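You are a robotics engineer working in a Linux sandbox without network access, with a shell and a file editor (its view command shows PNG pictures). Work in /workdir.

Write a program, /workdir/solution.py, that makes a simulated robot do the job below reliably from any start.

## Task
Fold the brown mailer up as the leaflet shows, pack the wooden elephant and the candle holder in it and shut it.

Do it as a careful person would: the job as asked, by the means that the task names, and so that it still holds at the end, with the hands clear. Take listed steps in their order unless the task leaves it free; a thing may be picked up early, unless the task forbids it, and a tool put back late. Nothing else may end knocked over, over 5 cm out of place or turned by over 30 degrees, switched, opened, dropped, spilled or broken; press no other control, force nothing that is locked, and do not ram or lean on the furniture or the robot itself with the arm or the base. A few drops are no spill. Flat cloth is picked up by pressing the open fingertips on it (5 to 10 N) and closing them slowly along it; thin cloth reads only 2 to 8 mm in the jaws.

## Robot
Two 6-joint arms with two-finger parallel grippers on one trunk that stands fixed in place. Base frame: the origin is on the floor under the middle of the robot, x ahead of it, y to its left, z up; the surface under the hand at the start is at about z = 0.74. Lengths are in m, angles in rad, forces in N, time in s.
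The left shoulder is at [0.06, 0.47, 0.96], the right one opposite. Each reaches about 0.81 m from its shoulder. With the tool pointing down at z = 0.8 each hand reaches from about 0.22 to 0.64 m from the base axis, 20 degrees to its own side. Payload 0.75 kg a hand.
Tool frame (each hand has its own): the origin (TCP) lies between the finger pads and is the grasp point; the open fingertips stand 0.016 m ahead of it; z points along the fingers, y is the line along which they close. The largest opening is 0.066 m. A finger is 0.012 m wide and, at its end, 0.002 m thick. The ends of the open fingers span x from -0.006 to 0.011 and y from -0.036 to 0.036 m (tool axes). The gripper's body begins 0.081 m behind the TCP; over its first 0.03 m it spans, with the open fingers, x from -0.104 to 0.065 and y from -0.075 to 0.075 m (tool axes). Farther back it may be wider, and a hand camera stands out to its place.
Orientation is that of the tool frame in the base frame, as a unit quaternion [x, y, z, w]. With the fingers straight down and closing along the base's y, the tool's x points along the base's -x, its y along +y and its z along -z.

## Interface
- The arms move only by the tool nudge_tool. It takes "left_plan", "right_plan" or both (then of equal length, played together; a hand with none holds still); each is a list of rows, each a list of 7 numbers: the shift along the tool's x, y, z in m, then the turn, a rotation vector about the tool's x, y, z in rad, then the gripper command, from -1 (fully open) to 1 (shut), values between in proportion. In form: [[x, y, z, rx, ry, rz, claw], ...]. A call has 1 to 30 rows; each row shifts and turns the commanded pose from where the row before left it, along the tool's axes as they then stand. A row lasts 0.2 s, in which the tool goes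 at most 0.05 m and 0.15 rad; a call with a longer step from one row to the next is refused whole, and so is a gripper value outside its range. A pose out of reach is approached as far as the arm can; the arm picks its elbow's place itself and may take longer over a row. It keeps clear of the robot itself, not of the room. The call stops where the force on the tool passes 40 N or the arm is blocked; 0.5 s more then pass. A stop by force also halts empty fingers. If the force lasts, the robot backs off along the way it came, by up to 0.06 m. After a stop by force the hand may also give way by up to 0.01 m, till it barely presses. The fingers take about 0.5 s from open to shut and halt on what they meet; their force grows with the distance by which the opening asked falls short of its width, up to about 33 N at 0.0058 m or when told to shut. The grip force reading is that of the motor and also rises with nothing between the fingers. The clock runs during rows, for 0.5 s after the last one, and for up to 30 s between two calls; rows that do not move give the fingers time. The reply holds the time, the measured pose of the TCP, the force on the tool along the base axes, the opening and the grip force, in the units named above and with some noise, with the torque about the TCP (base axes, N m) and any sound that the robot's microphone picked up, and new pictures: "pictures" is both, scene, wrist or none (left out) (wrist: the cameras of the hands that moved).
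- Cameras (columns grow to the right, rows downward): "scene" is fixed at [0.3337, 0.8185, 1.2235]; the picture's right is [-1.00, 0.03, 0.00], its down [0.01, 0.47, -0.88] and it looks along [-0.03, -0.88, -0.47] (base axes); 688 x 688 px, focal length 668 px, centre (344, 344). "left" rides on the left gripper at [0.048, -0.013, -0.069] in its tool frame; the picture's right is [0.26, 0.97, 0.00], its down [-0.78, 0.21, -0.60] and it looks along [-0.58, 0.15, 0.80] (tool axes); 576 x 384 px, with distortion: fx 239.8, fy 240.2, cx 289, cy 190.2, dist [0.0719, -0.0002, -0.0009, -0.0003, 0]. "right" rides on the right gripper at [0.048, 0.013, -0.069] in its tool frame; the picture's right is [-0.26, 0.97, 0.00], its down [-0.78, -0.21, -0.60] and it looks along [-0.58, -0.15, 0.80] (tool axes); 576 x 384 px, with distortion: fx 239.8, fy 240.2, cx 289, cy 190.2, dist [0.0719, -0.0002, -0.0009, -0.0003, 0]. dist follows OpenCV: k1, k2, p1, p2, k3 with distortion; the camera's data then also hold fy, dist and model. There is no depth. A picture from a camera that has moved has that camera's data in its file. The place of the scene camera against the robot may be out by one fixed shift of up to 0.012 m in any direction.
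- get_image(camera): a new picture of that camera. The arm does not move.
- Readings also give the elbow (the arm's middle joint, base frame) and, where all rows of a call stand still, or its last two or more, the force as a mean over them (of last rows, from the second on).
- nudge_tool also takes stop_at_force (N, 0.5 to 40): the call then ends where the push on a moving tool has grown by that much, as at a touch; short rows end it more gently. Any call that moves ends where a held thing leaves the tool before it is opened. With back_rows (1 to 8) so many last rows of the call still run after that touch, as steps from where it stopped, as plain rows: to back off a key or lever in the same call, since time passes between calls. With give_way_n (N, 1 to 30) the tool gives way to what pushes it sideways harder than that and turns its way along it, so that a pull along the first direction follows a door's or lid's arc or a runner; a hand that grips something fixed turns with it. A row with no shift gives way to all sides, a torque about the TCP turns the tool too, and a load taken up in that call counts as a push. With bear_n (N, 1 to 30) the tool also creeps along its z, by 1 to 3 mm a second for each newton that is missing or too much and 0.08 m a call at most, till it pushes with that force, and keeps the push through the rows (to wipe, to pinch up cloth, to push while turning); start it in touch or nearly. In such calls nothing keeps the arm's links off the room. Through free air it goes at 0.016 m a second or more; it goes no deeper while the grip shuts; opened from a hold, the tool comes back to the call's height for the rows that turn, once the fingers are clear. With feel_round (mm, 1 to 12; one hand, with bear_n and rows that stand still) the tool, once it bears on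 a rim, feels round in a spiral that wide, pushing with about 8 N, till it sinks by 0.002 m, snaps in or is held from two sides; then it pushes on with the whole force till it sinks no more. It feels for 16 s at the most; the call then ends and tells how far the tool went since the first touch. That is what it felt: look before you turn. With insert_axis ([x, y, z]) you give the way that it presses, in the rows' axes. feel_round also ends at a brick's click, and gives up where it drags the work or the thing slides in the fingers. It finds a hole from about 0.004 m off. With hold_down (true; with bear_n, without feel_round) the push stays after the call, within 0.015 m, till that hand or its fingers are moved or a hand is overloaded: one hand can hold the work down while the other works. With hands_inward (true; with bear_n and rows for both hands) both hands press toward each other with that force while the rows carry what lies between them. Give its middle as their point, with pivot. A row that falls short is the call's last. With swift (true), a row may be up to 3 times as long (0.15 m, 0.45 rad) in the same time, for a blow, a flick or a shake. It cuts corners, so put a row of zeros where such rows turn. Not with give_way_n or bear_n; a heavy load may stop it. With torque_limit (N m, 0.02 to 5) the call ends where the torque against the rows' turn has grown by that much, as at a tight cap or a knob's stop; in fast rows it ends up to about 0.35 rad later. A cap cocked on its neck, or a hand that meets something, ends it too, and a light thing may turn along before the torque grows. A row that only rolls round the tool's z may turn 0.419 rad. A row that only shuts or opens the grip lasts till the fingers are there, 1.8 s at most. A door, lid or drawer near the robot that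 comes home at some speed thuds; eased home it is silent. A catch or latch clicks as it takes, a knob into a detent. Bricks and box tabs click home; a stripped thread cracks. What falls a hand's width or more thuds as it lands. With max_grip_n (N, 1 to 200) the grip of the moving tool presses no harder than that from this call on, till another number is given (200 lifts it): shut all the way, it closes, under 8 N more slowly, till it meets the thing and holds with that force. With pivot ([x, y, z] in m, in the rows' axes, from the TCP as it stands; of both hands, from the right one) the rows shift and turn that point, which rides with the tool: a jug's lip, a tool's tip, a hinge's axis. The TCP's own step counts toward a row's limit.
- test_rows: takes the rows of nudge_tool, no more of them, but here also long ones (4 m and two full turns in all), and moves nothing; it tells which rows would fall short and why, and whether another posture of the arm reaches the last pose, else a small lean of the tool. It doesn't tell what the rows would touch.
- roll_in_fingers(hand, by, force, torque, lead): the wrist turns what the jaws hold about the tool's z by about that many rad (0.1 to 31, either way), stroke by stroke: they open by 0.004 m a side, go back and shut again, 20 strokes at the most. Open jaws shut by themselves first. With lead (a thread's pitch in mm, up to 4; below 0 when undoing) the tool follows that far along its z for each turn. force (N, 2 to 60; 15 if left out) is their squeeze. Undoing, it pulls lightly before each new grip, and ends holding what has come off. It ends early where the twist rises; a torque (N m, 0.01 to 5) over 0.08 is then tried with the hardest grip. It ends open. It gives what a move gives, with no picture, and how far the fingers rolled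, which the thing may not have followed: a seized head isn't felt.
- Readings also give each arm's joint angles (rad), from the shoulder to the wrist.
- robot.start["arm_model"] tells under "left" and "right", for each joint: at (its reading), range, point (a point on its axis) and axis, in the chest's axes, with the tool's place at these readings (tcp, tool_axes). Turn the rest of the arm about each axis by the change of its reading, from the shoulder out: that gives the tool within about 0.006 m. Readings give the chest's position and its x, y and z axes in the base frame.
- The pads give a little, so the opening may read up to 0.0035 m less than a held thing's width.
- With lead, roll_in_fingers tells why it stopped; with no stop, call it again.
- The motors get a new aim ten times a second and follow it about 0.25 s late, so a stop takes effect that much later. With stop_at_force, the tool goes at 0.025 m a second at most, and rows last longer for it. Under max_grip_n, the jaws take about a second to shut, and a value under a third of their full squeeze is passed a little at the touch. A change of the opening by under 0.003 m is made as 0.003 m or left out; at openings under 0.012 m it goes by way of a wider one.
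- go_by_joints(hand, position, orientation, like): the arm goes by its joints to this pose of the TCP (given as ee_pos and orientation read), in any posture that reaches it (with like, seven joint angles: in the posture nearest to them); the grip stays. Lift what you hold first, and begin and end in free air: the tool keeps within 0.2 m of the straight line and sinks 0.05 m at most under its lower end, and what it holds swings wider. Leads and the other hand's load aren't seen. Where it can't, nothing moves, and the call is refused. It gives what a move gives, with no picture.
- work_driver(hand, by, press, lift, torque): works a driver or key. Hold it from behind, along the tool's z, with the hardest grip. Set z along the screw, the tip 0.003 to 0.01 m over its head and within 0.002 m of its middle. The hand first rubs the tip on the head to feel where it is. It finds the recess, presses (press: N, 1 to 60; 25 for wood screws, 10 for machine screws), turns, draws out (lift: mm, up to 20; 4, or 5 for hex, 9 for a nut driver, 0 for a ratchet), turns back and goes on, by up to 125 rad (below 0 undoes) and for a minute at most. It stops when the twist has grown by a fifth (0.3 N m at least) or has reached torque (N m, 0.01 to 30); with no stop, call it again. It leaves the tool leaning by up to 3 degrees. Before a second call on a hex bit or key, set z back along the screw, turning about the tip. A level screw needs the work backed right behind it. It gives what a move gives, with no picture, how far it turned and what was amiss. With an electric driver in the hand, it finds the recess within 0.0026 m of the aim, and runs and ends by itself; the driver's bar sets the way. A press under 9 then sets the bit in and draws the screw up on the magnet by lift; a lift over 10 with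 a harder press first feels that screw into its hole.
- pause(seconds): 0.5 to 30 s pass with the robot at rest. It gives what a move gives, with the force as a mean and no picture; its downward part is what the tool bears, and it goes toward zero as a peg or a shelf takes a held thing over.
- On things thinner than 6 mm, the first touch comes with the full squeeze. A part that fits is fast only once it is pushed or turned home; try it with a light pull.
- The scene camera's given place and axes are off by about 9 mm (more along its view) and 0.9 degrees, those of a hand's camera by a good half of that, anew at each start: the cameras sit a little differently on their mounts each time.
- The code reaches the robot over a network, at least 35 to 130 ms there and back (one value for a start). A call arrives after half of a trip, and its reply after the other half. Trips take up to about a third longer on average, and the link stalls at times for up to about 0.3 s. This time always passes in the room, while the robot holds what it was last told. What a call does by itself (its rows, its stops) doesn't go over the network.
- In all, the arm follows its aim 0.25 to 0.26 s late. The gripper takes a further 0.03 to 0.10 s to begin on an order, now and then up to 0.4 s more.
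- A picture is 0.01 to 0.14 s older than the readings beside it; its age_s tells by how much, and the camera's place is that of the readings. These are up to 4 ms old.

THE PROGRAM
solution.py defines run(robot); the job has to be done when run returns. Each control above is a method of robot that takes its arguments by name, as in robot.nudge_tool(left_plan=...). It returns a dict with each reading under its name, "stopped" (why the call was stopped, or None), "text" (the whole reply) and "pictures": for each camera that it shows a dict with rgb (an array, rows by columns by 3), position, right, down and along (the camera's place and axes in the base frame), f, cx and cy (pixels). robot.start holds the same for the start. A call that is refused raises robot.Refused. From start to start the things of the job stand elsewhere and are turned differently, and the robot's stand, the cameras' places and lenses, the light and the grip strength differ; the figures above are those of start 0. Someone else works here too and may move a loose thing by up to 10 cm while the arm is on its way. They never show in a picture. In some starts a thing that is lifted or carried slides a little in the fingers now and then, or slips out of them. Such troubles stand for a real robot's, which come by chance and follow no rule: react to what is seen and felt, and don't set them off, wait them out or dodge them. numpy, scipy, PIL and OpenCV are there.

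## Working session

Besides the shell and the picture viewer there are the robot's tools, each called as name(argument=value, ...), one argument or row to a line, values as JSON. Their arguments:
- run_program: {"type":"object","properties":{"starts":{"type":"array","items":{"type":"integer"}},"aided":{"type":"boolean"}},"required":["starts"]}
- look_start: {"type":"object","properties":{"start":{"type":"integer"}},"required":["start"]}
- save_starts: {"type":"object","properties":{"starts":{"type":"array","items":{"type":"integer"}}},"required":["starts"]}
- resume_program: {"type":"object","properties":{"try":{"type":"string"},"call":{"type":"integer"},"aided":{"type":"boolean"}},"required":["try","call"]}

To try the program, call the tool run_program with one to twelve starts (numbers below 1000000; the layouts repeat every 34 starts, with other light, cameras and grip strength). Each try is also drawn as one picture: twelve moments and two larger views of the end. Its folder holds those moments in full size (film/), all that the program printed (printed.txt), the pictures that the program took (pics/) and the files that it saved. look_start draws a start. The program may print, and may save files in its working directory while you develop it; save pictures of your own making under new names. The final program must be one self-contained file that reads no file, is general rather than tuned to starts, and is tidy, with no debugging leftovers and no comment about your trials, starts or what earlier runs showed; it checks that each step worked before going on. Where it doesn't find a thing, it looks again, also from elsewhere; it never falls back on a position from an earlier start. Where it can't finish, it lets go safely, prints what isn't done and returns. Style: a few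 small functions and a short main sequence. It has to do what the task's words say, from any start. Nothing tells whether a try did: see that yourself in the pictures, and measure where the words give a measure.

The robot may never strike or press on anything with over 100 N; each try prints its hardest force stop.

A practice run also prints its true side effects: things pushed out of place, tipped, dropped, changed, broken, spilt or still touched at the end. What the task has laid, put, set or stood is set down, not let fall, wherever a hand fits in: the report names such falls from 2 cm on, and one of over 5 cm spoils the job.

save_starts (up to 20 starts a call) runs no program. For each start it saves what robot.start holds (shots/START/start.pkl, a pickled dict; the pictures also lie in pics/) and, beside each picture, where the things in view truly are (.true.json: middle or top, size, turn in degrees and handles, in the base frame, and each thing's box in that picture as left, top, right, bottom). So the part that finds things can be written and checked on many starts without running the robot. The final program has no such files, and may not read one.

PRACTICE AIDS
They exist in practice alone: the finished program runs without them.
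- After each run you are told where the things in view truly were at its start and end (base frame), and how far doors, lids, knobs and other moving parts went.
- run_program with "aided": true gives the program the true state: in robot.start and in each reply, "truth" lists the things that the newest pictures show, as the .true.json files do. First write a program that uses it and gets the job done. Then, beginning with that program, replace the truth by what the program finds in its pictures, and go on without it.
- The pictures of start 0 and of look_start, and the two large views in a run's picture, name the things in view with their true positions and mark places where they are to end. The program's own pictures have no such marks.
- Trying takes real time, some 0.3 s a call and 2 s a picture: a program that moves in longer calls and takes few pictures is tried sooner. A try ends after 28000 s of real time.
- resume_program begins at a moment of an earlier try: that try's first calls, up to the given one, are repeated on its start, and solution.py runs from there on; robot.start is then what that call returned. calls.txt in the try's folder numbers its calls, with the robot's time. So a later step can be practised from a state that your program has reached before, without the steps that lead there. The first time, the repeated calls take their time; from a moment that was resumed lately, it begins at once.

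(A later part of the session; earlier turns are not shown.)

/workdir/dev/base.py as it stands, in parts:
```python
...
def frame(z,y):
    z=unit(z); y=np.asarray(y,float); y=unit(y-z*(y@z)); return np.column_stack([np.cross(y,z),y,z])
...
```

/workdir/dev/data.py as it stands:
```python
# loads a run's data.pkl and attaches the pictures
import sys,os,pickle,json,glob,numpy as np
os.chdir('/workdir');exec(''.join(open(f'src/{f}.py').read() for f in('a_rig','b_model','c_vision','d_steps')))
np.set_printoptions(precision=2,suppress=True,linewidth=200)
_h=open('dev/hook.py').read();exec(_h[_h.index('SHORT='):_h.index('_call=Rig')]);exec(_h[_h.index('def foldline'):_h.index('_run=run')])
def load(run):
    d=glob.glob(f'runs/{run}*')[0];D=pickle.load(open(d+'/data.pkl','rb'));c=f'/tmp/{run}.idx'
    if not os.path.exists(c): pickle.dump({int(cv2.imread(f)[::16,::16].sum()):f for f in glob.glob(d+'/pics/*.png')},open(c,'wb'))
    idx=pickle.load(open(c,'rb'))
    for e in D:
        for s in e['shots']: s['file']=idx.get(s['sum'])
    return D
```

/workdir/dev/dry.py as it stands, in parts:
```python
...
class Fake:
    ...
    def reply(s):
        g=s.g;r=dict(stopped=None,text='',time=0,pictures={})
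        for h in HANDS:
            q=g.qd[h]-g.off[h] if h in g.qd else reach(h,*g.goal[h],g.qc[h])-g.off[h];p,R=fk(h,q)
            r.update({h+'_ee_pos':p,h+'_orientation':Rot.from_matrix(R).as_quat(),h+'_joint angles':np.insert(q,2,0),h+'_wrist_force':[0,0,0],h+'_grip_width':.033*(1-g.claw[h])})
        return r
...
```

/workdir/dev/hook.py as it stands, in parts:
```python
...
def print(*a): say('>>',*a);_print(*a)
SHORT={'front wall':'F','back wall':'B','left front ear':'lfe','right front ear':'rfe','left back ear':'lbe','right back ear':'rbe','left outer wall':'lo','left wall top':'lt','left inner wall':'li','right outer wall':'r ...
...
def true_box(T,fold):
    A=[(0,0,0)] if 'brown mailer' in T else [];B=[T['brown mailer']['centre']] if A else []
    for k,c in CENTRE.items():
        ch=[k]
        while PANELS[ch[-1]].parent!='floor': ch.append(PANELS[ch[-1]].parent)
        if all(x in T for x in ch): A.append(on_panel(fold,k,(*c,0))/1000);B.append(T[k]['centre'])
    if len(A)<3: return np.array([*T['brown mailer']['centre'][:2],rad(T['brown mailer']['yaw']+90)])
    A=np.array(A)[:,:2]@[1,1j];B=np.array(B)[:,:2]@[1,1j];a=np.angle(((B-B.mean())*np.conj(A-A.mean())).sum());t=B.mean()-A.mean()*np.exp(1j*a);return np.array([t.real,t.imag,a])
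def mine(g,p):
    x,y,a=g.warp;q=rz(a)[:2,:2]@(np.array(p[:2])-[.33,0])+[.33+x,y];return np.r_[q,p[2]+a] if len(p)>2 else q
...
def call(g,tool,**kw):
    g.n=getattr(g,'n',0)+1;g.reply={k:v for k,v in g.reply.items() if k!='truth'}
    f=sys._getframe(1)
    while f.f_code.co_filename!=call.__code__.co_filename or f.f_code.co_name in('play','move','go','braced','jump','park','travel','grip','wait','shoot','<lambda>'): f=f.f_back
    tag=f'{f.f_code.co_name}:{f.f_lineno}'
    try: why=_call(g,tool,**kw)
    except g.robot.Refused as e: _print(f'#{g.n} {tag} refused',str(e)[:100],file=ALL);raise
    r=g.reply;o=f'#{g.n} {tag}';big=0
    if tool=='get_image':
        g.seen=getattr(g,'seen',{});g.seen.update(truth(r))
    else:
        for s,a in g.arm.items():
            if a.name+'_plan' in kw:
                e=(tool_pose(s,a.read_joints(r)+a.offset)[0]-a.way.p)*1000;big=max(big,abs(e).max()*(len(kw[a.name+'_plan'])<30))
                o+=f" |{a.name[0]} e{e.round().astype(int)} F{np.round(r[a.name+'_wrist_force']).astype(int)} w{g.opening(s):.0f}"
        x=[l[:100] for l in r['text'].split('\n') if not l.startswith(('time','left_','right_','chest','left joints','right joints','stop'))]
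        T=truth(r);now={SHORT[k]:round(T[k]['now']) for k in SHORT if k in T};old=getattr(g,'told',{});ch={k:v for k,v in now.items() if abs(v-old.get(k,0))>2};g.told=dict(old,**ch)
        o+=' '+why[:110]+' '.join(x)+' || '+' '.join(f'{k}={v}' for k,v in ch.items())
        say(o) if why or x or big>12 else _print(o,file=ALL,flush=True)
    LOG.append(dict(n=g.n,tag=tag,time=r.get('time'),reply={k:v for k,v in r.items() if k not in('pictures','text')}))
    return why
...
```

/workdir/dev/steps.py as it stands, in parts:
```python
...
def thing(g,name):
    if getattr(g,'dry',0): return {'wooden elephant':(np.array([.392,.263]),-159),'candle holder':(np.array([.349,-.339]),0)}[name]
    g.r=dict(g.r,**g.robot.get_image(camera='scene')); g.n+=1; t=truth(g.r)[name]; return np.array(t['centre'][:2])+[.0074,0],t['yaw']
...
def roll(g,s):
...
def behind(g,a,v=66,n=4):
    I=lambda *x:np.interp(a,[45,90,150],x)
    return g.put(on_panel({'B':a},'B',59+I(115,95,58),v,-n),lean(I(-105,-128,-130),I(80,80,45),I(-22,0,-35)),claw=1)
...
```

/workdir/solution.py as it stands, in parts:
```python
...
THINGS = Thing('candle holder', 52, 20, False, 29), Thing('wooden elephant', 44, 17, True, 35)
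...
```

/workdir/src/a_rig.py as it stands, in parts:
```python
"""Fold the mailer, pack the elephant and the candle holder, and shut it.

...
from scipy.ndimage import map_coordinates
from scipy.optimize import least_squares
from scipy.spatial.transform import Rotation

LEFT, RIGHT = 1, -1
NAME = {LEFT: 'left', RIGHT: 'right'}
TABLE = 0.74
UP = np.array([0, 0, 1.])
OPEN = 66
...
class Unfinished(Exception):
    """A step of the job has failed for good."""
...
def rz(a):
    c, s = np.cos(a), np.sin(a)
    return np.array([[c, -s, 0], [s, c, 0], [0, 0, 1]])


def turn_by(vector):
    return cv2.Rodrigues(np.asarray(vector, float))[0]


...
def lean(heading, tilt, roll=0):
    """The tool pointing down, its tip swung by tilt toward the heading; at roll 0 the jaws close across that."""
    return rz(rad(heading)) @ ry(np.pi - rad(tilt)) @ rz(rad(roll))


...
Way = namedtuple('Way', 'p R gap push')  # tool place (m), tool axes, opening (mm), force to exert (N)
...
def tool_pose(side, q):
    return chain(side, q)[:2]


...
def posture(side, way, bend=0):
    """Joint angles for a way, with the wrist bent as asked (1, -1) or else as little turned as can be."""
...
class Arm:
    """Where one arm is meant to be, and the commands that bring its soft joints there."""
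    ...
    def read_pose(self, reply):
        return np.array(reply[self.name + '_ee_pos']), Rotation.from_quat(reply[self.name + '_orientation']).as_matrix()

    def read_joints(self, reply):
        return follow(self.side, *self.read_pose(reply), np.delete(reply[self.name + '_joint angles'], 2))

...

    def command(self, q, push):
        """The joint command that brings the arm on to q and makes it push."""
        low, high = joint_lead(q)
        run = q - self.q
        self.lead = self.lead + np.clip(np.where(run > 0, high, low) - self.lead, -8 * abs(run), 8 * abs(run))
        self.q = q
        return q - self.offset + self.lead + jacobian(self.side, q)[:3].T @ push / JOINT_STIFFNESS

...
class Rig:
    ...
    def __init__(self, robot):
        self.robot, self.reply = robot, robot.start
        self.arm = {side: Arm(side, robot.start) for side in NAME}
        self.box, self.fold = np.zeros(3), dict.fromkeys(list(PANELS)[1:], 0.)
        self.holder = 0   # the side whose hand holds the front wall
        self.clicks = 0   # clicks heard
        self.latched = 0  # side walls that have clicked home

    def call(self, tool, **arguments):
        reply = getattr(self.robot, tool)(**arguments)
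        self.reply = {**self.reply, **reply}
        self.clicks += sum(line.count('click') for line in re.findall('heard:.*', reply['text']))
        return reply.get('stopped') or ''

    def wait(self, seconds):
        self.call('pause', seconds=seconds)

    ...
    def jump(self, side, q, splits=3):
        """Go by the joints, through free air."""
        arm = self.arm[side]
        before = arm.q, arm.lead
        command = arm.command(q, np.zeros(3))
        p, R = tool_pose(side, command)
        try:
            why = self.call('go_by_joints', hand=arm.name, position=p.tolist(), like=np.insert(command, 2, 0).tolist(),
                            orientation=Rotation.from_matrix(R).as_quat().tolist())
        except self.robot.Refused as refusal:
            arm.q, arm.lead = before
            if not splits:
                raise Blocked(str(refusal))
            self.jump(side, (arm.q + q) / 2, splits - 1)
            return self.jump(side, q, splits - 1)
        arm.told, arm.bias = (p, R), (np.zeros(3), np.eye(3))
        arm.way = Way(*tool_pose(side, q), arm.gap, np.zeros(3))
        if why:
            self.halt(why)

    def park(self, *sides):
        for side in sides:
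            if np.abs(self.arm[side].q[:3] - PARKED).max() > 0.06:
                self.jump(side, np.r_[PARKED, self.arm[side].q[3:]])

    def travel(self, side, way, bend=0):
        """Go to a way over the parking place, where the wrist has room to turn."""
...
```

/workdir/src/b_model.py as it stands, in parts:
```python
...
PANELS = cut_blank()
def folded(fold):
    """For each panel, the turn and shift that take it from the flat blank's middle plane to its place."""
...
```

View /workdir/pics/a.png

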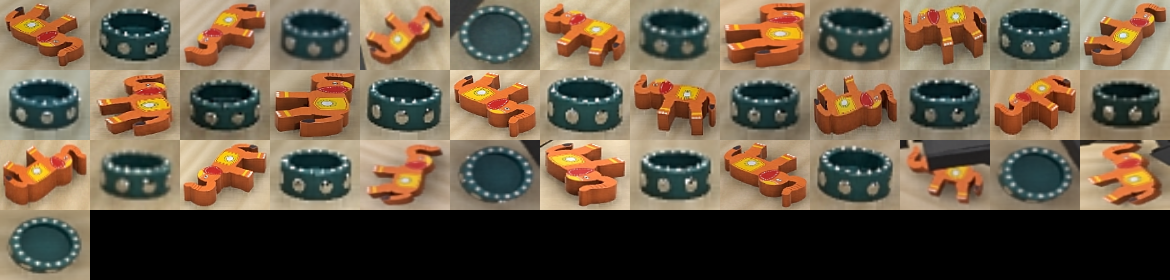

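```bash
cd /workdir; cat > src/c_vision.py <<'E'


# ---------------------------------------------------------------- pictures

class Shot:
    """A picture in which card is told from the table by its redness, with its camera's place and axes."""

    def __init__(self, g, side=0):
        lens = g.reply['pictures'][NAME.get(side, 'scene')]
        self.side, self.C = side, np.array(lens['position'])
        self.R = Rotation.from_matrix(np.column_stack([lens[k] for k in ('right', 'down', 'along')])).as_matrix()
        self.K = np.array([[lens['f'], 0, lens['cx'] - 0.5], [0, lens.get('fy', lens['f']), lens['cy'] - 0.5], [0, 0, 1]])
        if side:
            arm = g.arm[side]
            p, R = arm.read_pose(g.reply)
            self.q, self.eye = arm.read_joints(g.reply), (R.T @ (self.C - p), R.T @ self.R)
            self.mount_on(arm.offset, arm.mount)
        self.read(cv2.undistort(lens['rgb'], self.K, np.array(lens.get('dist', np.zeros(5)), float)))

    def mount_on(self, offset, mount):
        p, R = tool_pose(self.side, self.q + offset)
        self.C, self.R = p + R @ (self.eye[0] + mount[:3]), R @ turn_by(mount[3:]) @ self.eye[1]

    def read(self, rgb):
        log = np.log(cv2.GaussianBlur(rgb.astype('f4'), (0, 0), 0.8) + 4)
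        pixels = np.dstack(np.mgrid[:rgb.shape[0], :rgb.shape[1]][::-1])
        x, y = np.moveaxis(self.cast(pixels, 0), 2, 0)
        self.on_table = (x > 0.1) & (x < 0.7) & (abs(y) < 0.7)
        middle = self.on_table & (x > 0.2) & (x < 0.52)
        middle = middle if middle.sum() > 2000 else np.ones_like(middle)
        self.light = log[..., 1] - np.percentile(log[..., 1][middle], 90)
        red = log[..., 0] - log[..., 1]
        counts, levels = np.histogram(red[middle & (self.light > -0.6)], 100, (-0.15, 0.35))
        counts = np.sqrt(np.convolve(counts, np.hanning(9), 'same'))
        self.red = red - levels[np.argmax(counts[:-14] + 0.75 * counts[14:])]
        self.teal = log[..., 1:].min(2) - log[..., 0] > 0.15
        known = (self.light > np.where(self.red > 0.04, -1.6, -0.85)) & ~self.teal
        known = cv2.morphologyEx(known.astype('u1'), cv2.MORPH_OPEN, np.ones((3, 3)))
        known = cv2.morphologyEx(known, cv2.MORPH_CLOSE, np.ones((5, 5)))
        self.known = cv2.erode(known, np.ones((5, 5)), borderValue=0)
        self.card = np.clip((self.red - 0.037) / 0.035, -1, 1) * self.known
        self.small = cv2.resize(self.card.astype('f4'), None, fx=0.5, fy=0.5, interpolation=cv2.INTER_AREA)

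    def project(self, points):
        seen = (points - self.C) @ self.R @ self.K.T
        return seen[..., :2] / np.maximum(seen[..., 2:], 0.02)

    def cast(self, pixels, height):
        """Where the rays of these pixels come down to that height (mm) over the table."""
        rays = (pixels - self.K[:2, 2]) / self.K.diagonal()[:2] @ self.R.T[:2] + self.R[:, 2]
        return self.C[:2] + rays[..., :2] * (TABLE + height / 1000 - self.C[2]) / np.minimum(rays[..., 2:], -1e-3)


def sample(image, pixels):
    return map_coordinates(image, [pixels[..., 1], pixels[..., 0]], order=1, output=float)


def shoot(g, side=0):
    g.wait(0.5)
    g.call('get_image', camera=NAME.get(side, 'scene'))
    return Shot(g, side)


def shoot_from(g, side, *views):
    """Pictures of a hand's camera from these places (x, y, height in mm), with the tool's heading and tilt."""
    shots = []
    for x, y, height, heading, tilt in views:
        R = lean(heading * side, tilt)
        way = Way(np.array([x, y * side, height]) / 1000 + TABLE * UP + R @ [-0.048, 0, 0.069], R, OPEN, None)
        if shots:
            g.jump(side, posture(side, way, 1))
        else:
            g.travel(side, way, 1)
        shots.append(shoot(g, side))
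    g.park(side)
    return shots


# ---------------------------------------------------------------- fitting the mailer to pictures

HINGES = list(PANELS)[1:]


def trace_rims():
    """Points along every panel's outline with their outward normals, and the half planes of each panel's hull."""
    rims, hulls = [], np.tile([0, 0, -1e3], (len(PANELS), 12, 1))
    for i, panel in enumerate(PANELS.values()):
        for a, b in zip(panel.outline, np.roll(panel.outline, -1, 0)):
            length = np.linalg.norm(b - a)
            d = (b - a) / max(length, 1e-6)
            rims += [(*(a + d * t), -d[1], d[0], i) for t in np.arange(3, length - 2, 4)]
        planes = np.unique(ConvexHull(panel.outline).equations, axis=0)
        hulls[i, :len(planes)] = planes
    rims = np.array(rims)
    return np.c_[rims[:, :2], 0 * rims[:, 0]], np.c_[rims[:, 2:4], 0 * rims[:, 0]], rims[:, 4].astype(int), hulls


RIM, RIM_OUT, RIM_PANEL, HULLS = trace_rims()


def posed(box, places):
    """The axes and the origin of each panel in the base frame."""
    R, t = (np.array(x) for x in zip(*places.values()))
    return rz(box[2]) @ R, t @ rz(box[2]).T / 1000 + [box[0], box[1], TABLE]


def carried(pose, panel, points):
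    return np.einsum('nij,nj->ni', pose[0][panel], points) / 1000 + pose[1][panel]


def edges(shot, pose, chosen=slice(None)):
    """The rim points that show: panel, place on it, pixel, outward direction there, and whether card lies behind."""
    R, t = pose
    panel, rim, out = RIM_PANEL[chosen], RIM[chosen], RIM_OUT[chosen]
    eye = np.einsum('pji,pj->pi', R, shot.C - t) * 1000
    across = np.cross(np.cross(UP, out), eye[panel] - rim)
    across *= (np.sign((across * out).sum(1)) / (np.linalg.norm(across, axis=1) + 1e-9))[:, None]
    rim = rim + 1.5 * np.sign(across[:, 2:]) * UP
    beyond = carried(pose, panel, rim + 2.5 * across)
    rays = (beyond - shot.C) @ R * 1000
    share = -eye[:, 2:] / (rays[..., 2] + 1e-9)
    hits = eye[:, None, :2] + share[..., None] * rays[..., :2]
    hit = ((hits @ HULLS[..., :2].transpose(0, 2, 1) + HULLS[:, None, :, 2]).max(2) < 1) & (share > 0)
    depth = np.where(hit, (share - 1) * np.linalg.norm(rays[0], axis=1), np.inf).min(0)
    pixel = shot.project(carried(pose, panel, rim))
    normal = shot.project(beyond) - pixel
    normal /= np.linalg.norm(normal, axis=1, keepdims=True) + 1e-9
    shows = (depth > 10) & (sample(shot.known, pixel) > 0.5)
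    return panel[shows], rim[shows], pixel[shows], normal[shows], np.isfinite(depth[shows])


def edge_strength(shot, pixel, normal, inner, steps):
    """How much each step (pixels) outward from each point looks like the card's edge, from 0 to about 1."""
    def profile(image, shift):
        return sample(image, pixel[:, None] + (steps + shift)[:, None] * normal[:, None])

    shade = np.tanh(np.abs(profile(shot.light, -1) - profile(shot.light, 1)) / 0.25)
    colour = (profile(shot.card, -1.5) - profile(shot.card, 1.5)) / 2
    return np.where(inner[:, None], shade, colour) * (profile(shot.known, -2) * profile(shot.known, 2) > 0.9)


def cover(shots, pose):
    """Card pixels less table pixels within the mailer's outline."""
    corners = [np.c_[panel.outline, 0 * panel.outline[:, 0]] @ R.T / 1000 + t for panel, R, t in zip(PANELS.values(), *pose)]
    cuts, corners, total = np.cumsum([len(c) for c in corners])[:-1], np.vstack(corners), 0
    for shot in shots:
        mask = np.zeros(shot.small.shape, 'u1')
        for outline in np.split(((shot.project(corners) - 0.5) * 8).astype('i4'), cuts):
            cv2.fillPoly(mask, [outline], 1, shift=4)
        total += 4 * cv2.sumElems(cv2.copyTo(shot.small, mask))[0]
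    return total


def match(shots, box, fold):
    pose = posed(box, folded(fold))
    total = cover(shots, pose)
    for shot in shots:
        _, _, pixel, normal, inner = edges(shot, pose)
        strength = edge_strength(shot, pixel[inner], normal[inner], inner[inner], np.arange(-2, 2.1))
        total += 10 * (strength.max(1) - 0.4).sum()
    return total


def shift_to_fit(shots, box, fold, size):
    """Step the mailer's pose, in ever smaller steps from that size (m), to where it covers the most card."""
    places = folded(fold)
    best = cover(shots, posed(box, places))
    while size > 0.001:
        tries = box + np.vstack([np.eye(3), -np.eye(3)]) * size * [1, 1, 6]
        scores = [cover(shots, posed(b, places)) for b in tries]
        if max(scores) > best:
            box, best = tries[np.argmax(scores)], max(scores)
        else:
            size /= 2
    return box


def scan_table(shots, fold):
    """The mailer's pose, wherever it lies before the robot."""
    places = folded(fold)
    grid = np.mgrid[0.18:0.5:0.04, -0.24:0.25:0.04, -1:1.1:0.25].reshape(3, -1).T
    best = grid[np.argsort([cover(shots, posed(box, places)) for box in grid])[-5:]]
    return max((shift_to_fit(shots, box, fold, 0.02) for box in best), key=lambda box: cover(shots, posed(box, places)))


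def scan_hinges(shots, box, fold, hinges):
    """Swing each of these hinges in turn to where it matches best."""
    fold = dict(fold)
    for span, step in (170, 6), (12, 2):
        box = shift_to_fit(shots, box, fold, 0.004)
        for hinge in hinges:
            now = fold[hinge]
            tries = [a for a in now + np.arange(-span // step, span // step + 1) * step if -45 < a < 135]
            fold[hinge] = max(tries, key=lambda a: match(shots, box, {**fold, hinge: a}) - abs(a - now))
    return box, fold


def edge_errors(shot, state, reach, free):
    """How far (pixels) the edges lie from where the state puts them, weights for that, and its change with the state."""
    def pose_at(z):
        shot.mount_on(z[-12:-6], z[-6:])
        return posed(z[:3], folded(dict(zip(HINGES, z[3:-12]))))

    panel, rim, pixel, normal, inner = edges(shot, pose_at(state))
    steps = np.arange(-reach, reach + 0.01, 0.25)
    strength = edge_strength(shot, pixel, normal, inner, steps)
    strength = np.maximum(strength - 0.8 * strength.max(1, keepdims=True), 0) * (strength > 0.35)
    found = strength.any(1)
    strength *= np.abs(steps - steps[strength.argmax(1)][:, None]) < 3
    errors = strength @ steps / (strength.sum(1) + 1e-9)
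    weights = found * np.where(inner, 0.1, 0.5) / (1 + (errors / max(1, reach / 3)) ** 2)
    slopes = np.zeros((len(pixel), len(state)))
    for i in np.flatnonzero(free):
        pose = pose_at(state + 1e-5 * np.eye(len(state))[i])
        slopes[:, i] = ((shot.project(carried(pose, panel, rim)) - pixel) * normal).sum(1) / 1e-5
    pose_at(state)
    return errors, weights, slopes, (found & (abs(errors) < 2))[~inner]


def fit_edges(g, shots, hinge_slack, arm_slack=0, reaches=(10, 8, 6, 4, 3, 3)):
    """Fit pose, hinges and, if they are given slack, the arms' errors to the edges; gives the share of edges found."""
    arms = [np.r_[g.arm[side].offset, g.arm[side].mount] for side in NAME]
    start = np.r_[g.box, [g.fold[h] for h in HINGES], *arms, np.zeros(6 * len(shots))]
    arm_errors = arm_slack * np.array([25, 15, 15, 40, 40, 40, 4, 4, 4, 7, 7, 7]) / 1000
    slack = np.r_[0.03, 0.03, 0.2, hinge_slack, arm_errors, arm_errors, np.tile([6e-4] * 3 + [2e-3] * 3, len(shots))]
    x, unit, shared = start.copy(), np.eye(len(start)), 3 + len(HINGES)
    for reach in reaches:
        A, b, found = unit.copy(), (start - x) / np.maximum(slack, 1e-9), []
        for i, shot in enumerate(shots):
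            own = np.vstack([unit[:shared], unit[shared + 12 * (shot.side == RIGHT):][:12]])
            own[-6:] += unit[shared + 24 + 6 * i:][:6]
            errors, weights, slopes, near = edge_errors(shot, own @ x, reach, own @ slack)
            J = slopes @ own * slack
            A, b = A + J.T * weights @ J, b + J.T * weights @ errors
            found += near.tolist()
        x += slack * np.linalg.solve(A, b)
    g.box, g.fold = x[:3], dict(zip(HINGES, x[3:shared]))
    for side, errors in zip(NAME, x[shared:shared + 24].reshape(2, 12)):
        g.arm[side].recalibrate(errors[:6], errors[6:])
    return sum(found) / max(len(found), 60)


def fit_mailer(g, shots, box, expected):
    """Find the mailer near that pose, whether or not the hinges have moved as expected."""
    folds = [g.fold, {**g.fold, **expected}][:1 + bool(expected)]
    g.box, g.fold = max((scan_hinges(shots, box, fold, expected) for fold in folds), key=lambda state: match(shots, *state))
    return fit_edges(g, shots, [10 if hinge in expected else 2 for hinge in HINGES])


def look(g, expected={}):
    """Update the mailer's pose and hinge angles from fresh pictures, and take more where they don't agree with it."""
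    free, x = [side for side in NAME if side != g.holder], np.clip(1000 * g.box[0] + 15, 300, 390)
    beside, before, high = (x, 195, 290, -92, 3), (250, 150, 320, -48, 3), (300, 240, 400, -75, 8)
    box, fold, g.shots = g.box, g.fold, []
    for views in (beside, before)[:3 - len(free)], (high, before):
        for side in free:
            g.shots += shoot_from(g, side, *views)
        for start in lambda: box, lambda: scan_table(g.shots[-3:], {**fold, **expected}):
            g.fold = fold
            if fit_mailer(g, g.shots, start(), expected) > 0.6:
                return
        expected = {**fold, **expected}
    raise Unfinished('find the mailer')


def survey(g):
    """Find the flat blank, and learn from its outline how far each hand truly is from where it is read."""
    views = ((330, 110, 300, -95, 8), (330, 200, 290, -92, 3), (250, 150, 320, -48, 3), (290, 80, 230, -10, -20),
             (270, 60, 190, -50, -15), (300, 200, 170, -90, 30), (380, 60, 220, -130, 0), (290, 20, 170, -55, 10),
             (380, 170, 190, -125, 30), (290, 190, 190, -55, 32))
    g.park(LEFT, RIGHT)
    for _ in range(3):
        shots = shoot_from(g, LEFT, *views) + shoot_from(g, RIGHT, *views)
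        g.box = shift_to_fit(shots, scan_table(shots[:2] + shots[len(views):][:2], g.fold), g.fold, 0.01)
        if fit_edges(g, shots, np.zeros(len(HINGES)), 1, (30, 25, 20, 15, 10, 6, 4, 3, 3)) > 0.75:
            return
        for arm in g.arm.values():
            arm.recalibrate(np.zeros(6), np.zeros(6))
    raise Unfinished('find the flat mailer')


# ---------------------------------------------------------------- finding the things to pack

Thing = namedtuple('Thing', 'name size grip berth')  # length, width, height; width in the jaws; v in the mailer
HOLDER, ELEPHANT = THINGS = Thing('candle holder', (53, 53, 20), 52, -29), Thing('wooden elephant', (86, 52, 17), 44, 35)


def sight(shot, thing, least=0.5):
    """The thing's middle and heading, if at least that share of it shows, by its colour, over the table."""
    colour = shot.teal & (shot.light > -2.2) if thing is HOLDER else (shot.red > 0.4 - 0.15 * shot.light) & (shot.light > -1.7)
    mask = cv2.morphologyEx((colour & shot.on_table).astype('u1'), cv2.MORPH_OPEN, np.ones((2, 2)), anchor=(0, 0))
    count, labels = cv2.connectedComponents(cv2.dilate(mask, np.ones((7, 7))))
    sizes = np.bincount(labels[mask > 0], minlength=count)
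    if sizes.max() < 40:
        return None
    pixels = np.argwhere((labels == sizes.argmax()) & colour)[:, ::-1]
    points = (shot.cast(pixels, thing.size[2] / 2) * 1000).astype('f4')
    middle, (a, b), heading = cv2.minAreaRect(points)
    if not least < a * b / np.prod(thing.size[:2]) < 3:
        return None
    return np.array(middle) / 1000, heading + 90 * (b > a)


def search(g, thing):
    """Where the thing lies: as the scene camera shows it, or else as a hand's camera does."""
    seen = sight(shoot(g), thing)
    for view in (300, 260, 380, 0, -25), (330, 130, 380, 75, 0), (330, 300, 380, -90, 0):
        for side in NAME:
            if seen is None and side != g.holder:
                seen = sight(shoot_from(g, side, view)[0], thing)
    if seen is None:
        raise Unfinished(f'find the {thing.name}')
    return seen


def is_packed(g, thing):
    sights = [seen[0] for seen in (sight(shot, thing, 0.2) for shot in g.shots) if seen]
    return any(np.all(np.abs((spot - g.box[:2]) @ rz(g.box[2])[:2, :2]) < [0.05, 0.075]) for spot in sights)
E
python - <<'E'
p='/workdir/src/a_rig.py';s=open(p).read()
s=s.replace("from scipy.optimize import least_squares\n","from scipy.spatial import ConvexHull\n")
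s=s.replace('''    def command(self, q, push):''','''    def recalibrate(self, offset, mount):
        self.q, self.offset, self.mount = self.q + offset - self.offset, offset, mount
        self.way = Way(*tool_pose(self.side, self.q), *self.way[2:])

    def command(self, q, push):''')
s=s.replace("        self.holder = 0   # the side","        self.shots = []   # the newest pictures of it\n        self.holder = 0   # the side")
open(p,'w').write(s)
E
cat >> dev/data.py <<'E'
import time
class G: pass
def fake(cal=None):
    g=G();g.arm={}
    for i,s in enumerate(NAME):
        a=Arm.__new__(Arm);a.side=s;a.offset=np.zeros(6) if cal is None else cal[12*i:12*i+6].copy();a.mount=np.zeros(6) if cal is None else cal[12*i+6:12*i+12].copy();a.q=np.zeros(6);a.way=Way(0,0,0,0);g.arm[s]=a
    g.fold=dict.fromkeys(HINGES,0.);return g
def mkshot(g,d,rgb=None):
    s=Shot.__new__(Shot);lens=d['lens'];s.side=d['side'];s.K=np.array([[lens['f'],0,lens['cx']-.5],[0,lens.get('fy',lens['f']),lens['cy']-.5],[0,0,1]]);s.C,s.R=d['C'],d['R'];s.file=d.get('file')
    if s.side: s.q,s.eye=d['q'],d['eye'];s.mount_on(g.arm[s.side].offset,g.arm[s.side].mount)
    s.rgb=cv2.undistort(cv2.imread(d['file'])[...,::-1].copy() if rgb is None else rgb,s.K,np.array(lens.get('dist',np.zeros(5)),float));s.read(s.rgb);return s
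def overlay(s,box,fold,k=1.,mode=0):
    im=s.rgb[...,::-1].copy() if not mode else cv2.cvtColor((s.card*100+128).astype('u1'),cv2.COLOR_GRAY2BGR);im=cv2.resize(im,None,fx=k,fy=k,interpolation=cv2.INTER_CUBIC)
    _,_,px,n,inner=edges(s,posed(box,folded(fold)))
    for p,i in zip(px,inner): cv2.circle(im,tuple(((p+.5)*k*16-8).astype(int)),12,(255,60,0) if i else (0,0,255),-1,shift=4)
    return im
def sheet(ims,cols,name='pics/a.png'):
    ims=list(ims)
    while len(ims)%cols: ims.append(ims[0]*0)
    cv2.imwrite(name,np.vstack([np.hstack(ims[i:i+cols]) for i in range(0,len(ims),cols)]))
E
python - <<'E'
exec(open('/workdir/dev/data.py').read())
D=load('069');e=D[0];g=fake();t=time.time();shots=[mkshot(g,d) for d in e['shots'] if d['side']];print(time.time()-t)
g.box=scan_table(shots[7:8]+shots[:1]+shots[16:17]+shots[9:10],g.fold);print(g.box*1000,time.time()-t);g.box=shift_to_fit(shots,g.box,g.fold,.01);print(g.box*1000,time.time()-t)
print(fit_edges(g,shots,np.zeros(16),1,(30,25,20,15,10,6,4,3,3)),time.time()-t);print(g.box*1000,e['x'][:3]*1000)
for i,s in enumerate(NAME): print(np.r_[g.arm[s].offset,g.arm[s].mount]*1000,'\n',e['x'][3+12*i:15+12*i]*1000)
sheet([overlay(s,g.box,g.fold,.8,1) for s in shots[::3]],3)
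E
```

```text
0.7346420288085938
[262.5  55.  570. ] 1.3946444988250732
[257.5  55.  555. ] 1.4692504405975342
0.946556266465939 3.727910280227661
[252.61  57.3  614.11] [251.72  55.94 613.73]
[-42.6   -8.58   4.27  77.91  29.74 -13.99   0.99   6.1    3.86  -5.95  -1.07  -0.47] 
 [-39.53  -6.8    2.27  77.73  29.42 -11.55   0.75   6.     3.59  -5.7   -0.42  -0.33]
[-26.46  -5.32   0.2   78.63  -2.43 -21.38  -5.16  -4.06   1.44   9.81 -10.39  -0.26] 
 [-26.11  -7.69   3.66  77.92  -1.8  -19.69  -5.29  -3.58   1.6   10.74 -10.1   -0.27]
```

View /workdir/pics/a.png

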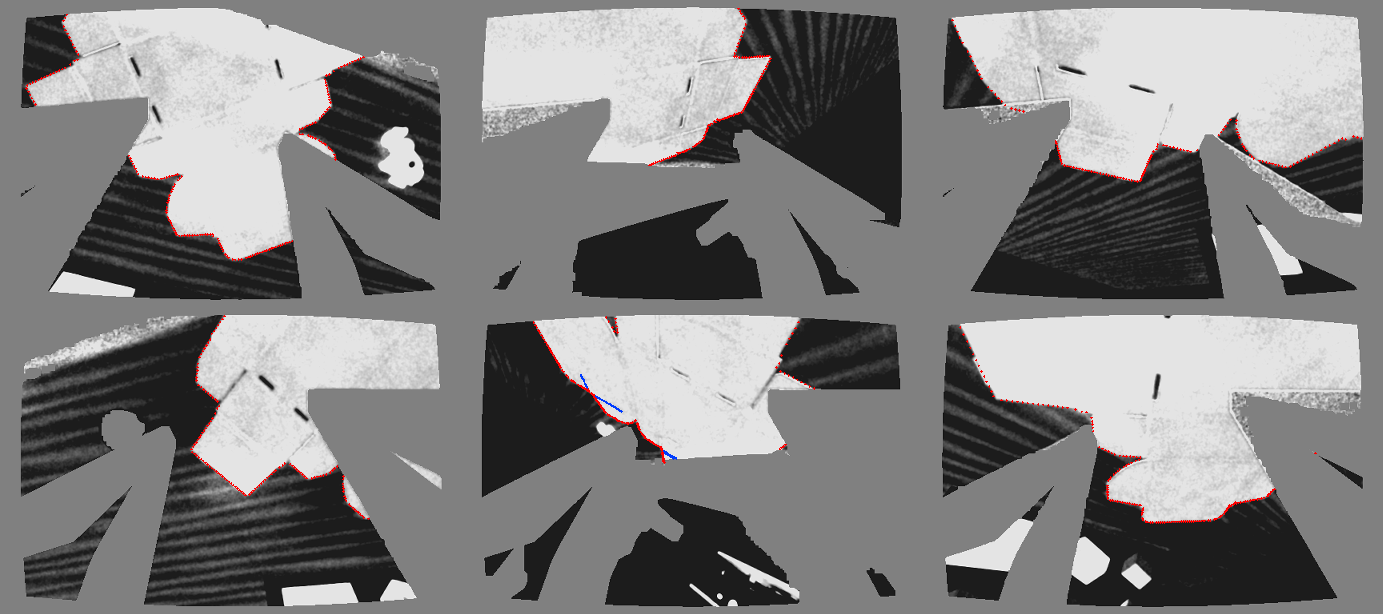

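```bash
cd /workdir; python - <<'E'
p='/workdir/src/c_vision.py';s=open(p).read()
s=s.replace("    shows = (depth > 10) & (sample(shot.known, pixel) > 0.5)","    shows = (depth > 10) & (sample(shot.known, pixel) > 0.5) & ((beyond - shot.C) @ shot.R[:, 2] > 0.03)")
open(p,'w').write(s)
E
cat > dev/evalv.py <<'E'
# evalv.py run [n ...] : refits every look of a run offline against the truth
exec(open('/workdir/dev/data.py').read())
def calibrated(D):
    e=D[0];g=fake();shots=[mkshot(g,d) for d in e['shots'] if d['side']];g.box=true_box(e['T'],g.fold);box0=g.box.copy();g.box=shift_to_fit(shots,g.box,g.fold,.01)
    q=fit_edges(g,shots,np.zeros(16),1,(30,25,20,15,10,6,4,3,3));g.warp=np.r_[0,0,g.box[2]-box0[2]];g.warp[:2]=g.box[:2]-mine(g,box0)[:2];return g,q
def one(g,e,last):
    shots=[mkshot(g,d) for d in e['shots'] if d['side']];T=e['T'];tf={**last,**{k:T[k]['now'] for k in HINGES if k in T}};last.update(tf);tb=mine(g,true_box(T,tf))
    g.box,g.fold=e['prior'][0],dict(e['prior'][1]);w=e['watched'];w=w if isinstance(w,dict) else {k:tf[k]+5 for k in w};t=time.time()
    if hasattr(g,'est') and CHAIN: g.fold={k:(g.est[k] if abs(v-e.get('before',g.was)[k])<1e-6 else v) for k,v in g.fold.items()}
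    q=fit_mailer(g,shots,g.box,w);g.est=dict(g.fold);g.was=e['post'][1]
    return shots,tb,tf,q,w,time.time()-t
CHAIN=0
if __name__=='__main__':
  for run in sys.argv[1].split(','):
    D=load(run);g,q=calibrated(D);last=dict(g.fold);want=list(map(int,sys.argv[2:]));ims=[];print(run,'cal %.2f'%q,g.warp*1000)
    for e in D:
        if e['kind']!='look': continue
        if want and e['n'] not in want: last.update({k:e['T'][k]['now'] for k in HINGES if k in e['T']});continue
        shots,tb,tf,q,w,t=one(g,e,last)
        print(e['n'],'q%.2f'%q,((g.box-tb)*[1000,1000,57.3]).round(1),'%.0fs'%t,' '.join(f"{SHORT[k]}{'*'*(k in w)}={g.fold[k]:.0f}/{tf[k]:.0f}" for k in HINGES if abs(g.fold[k]-tf[k])>2.5 and k in e['T']))
        if want: ims+=[overlay(s,g.box,g.fold,.9,m) for s in shots[:2] for m in (0,1)]
    if want: sheet(ims,4)
E
python dev/evalv.py 069
```

```text
069 cal 0.95 [1.56 1.04 9.73]
89 q0.97 [-0.5 -0.2  0.1] 0s 
120 q0.96 [-0.5 -0.1  0.1] 0s 
150 q0.92 [-0.7  0.4  0. ] 0s 
180 q0.95 [-0.7  0.5 -0.1] 0s 
210 q0.95 [-0.9  0.3  0. ] 0s 
239 q0.94 [-0.8  0.6  0. ] 2s 
271 q0.89 [-0.7  0.1  0. ] 3s tk=-4/0
301 q0.92 [-0.5 -0.2  0. ] 0s 
331 q0.79 [-0.7  0.7 -0.1] 4s 
361 q0.90 [-0.2  0.3  0. ] 0s 
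391 q0.92 [-0.5  0.1  0.1] 2s 
428 q0.94 [-0.6 -0.1  0.1] 3s 
442 q0.93 [-0.5 -0.5 -0.1] 0s 
459 q0.90 [-0.3 -0.7 -0. ] 2s 
476 q0.91 [-0.2 -0.5 -0.1] 2s 
495 q0.65 [-0.8  0.2  0.1] 2s 
509 q0.92 [-1.5  1.3 -0.1] 0s 
526 q0.95 [-1.1  1.8 -0.2] 2s 
543 q0.93 [-0.8  1.5 -0.1] 2s 
558 q0.91 [-1.   1.5 -0.1] 2s 
577 q0.89 [-1.1  1.5 -0.1] 2s lo*=59/50
603 q0.91 [-1.5  1.5 -0.1] 3s lt*=75/87 li*=113/93
623 q0.69 [-1.3  0.4 -0. ] 2s lbe=94/90 lo=50/90
638 q0.88 [-1.  -0.8  0.2] 0s lw=-5/-2
657 q0.83 [-0.5 -0.7  0.2] 2s lw=-5/-2 ro*=63/50
682 q0.86 [-1.3 -1.3  0.4] 2s lw=-5/-2 rfe=86/90 rt*=83/87 ri*=104/92
703 q0.89 [-1.3  0.1  0.1] 2s rbe=99/90
735 q0.89 [-1.3  0.3 -0.1] 1s 
769 q0.88 [-1.4  0.1 -0. ] 1s rfe=86/90 rbe=86/90
785 q0.69 [-1.2 -2.4  1. ] 0s lw=-6/-2 rbe=86/90
804 q0.79 [-1.1 -1.2  0.5] 1s rbe=87/90
824 q0.88 [-1.2  0.2  0. ] 2s rbe=86/90
839 q0.91 [-1.6  2.1 -0.4] 0s lfe=87/90
858 q0.86 [-2.  2. -0.] 2s lfe=86/90
877 q0.79 [-2.1  2.1 -0.3] 1s lfe=86/90
897 q0.85 [-0.7  0.8  0.2] 2s lid=3/-0
924 q0.91 [-0.6  1.1  0.1] 3s 
951 q0.94 [-1.1  1.2  0.4] 3s 
978 q0.93 [-2.3  1.5  0.1] 3s 
1005 q0.95 [-2.9  1.3  0.1] 3s 
```

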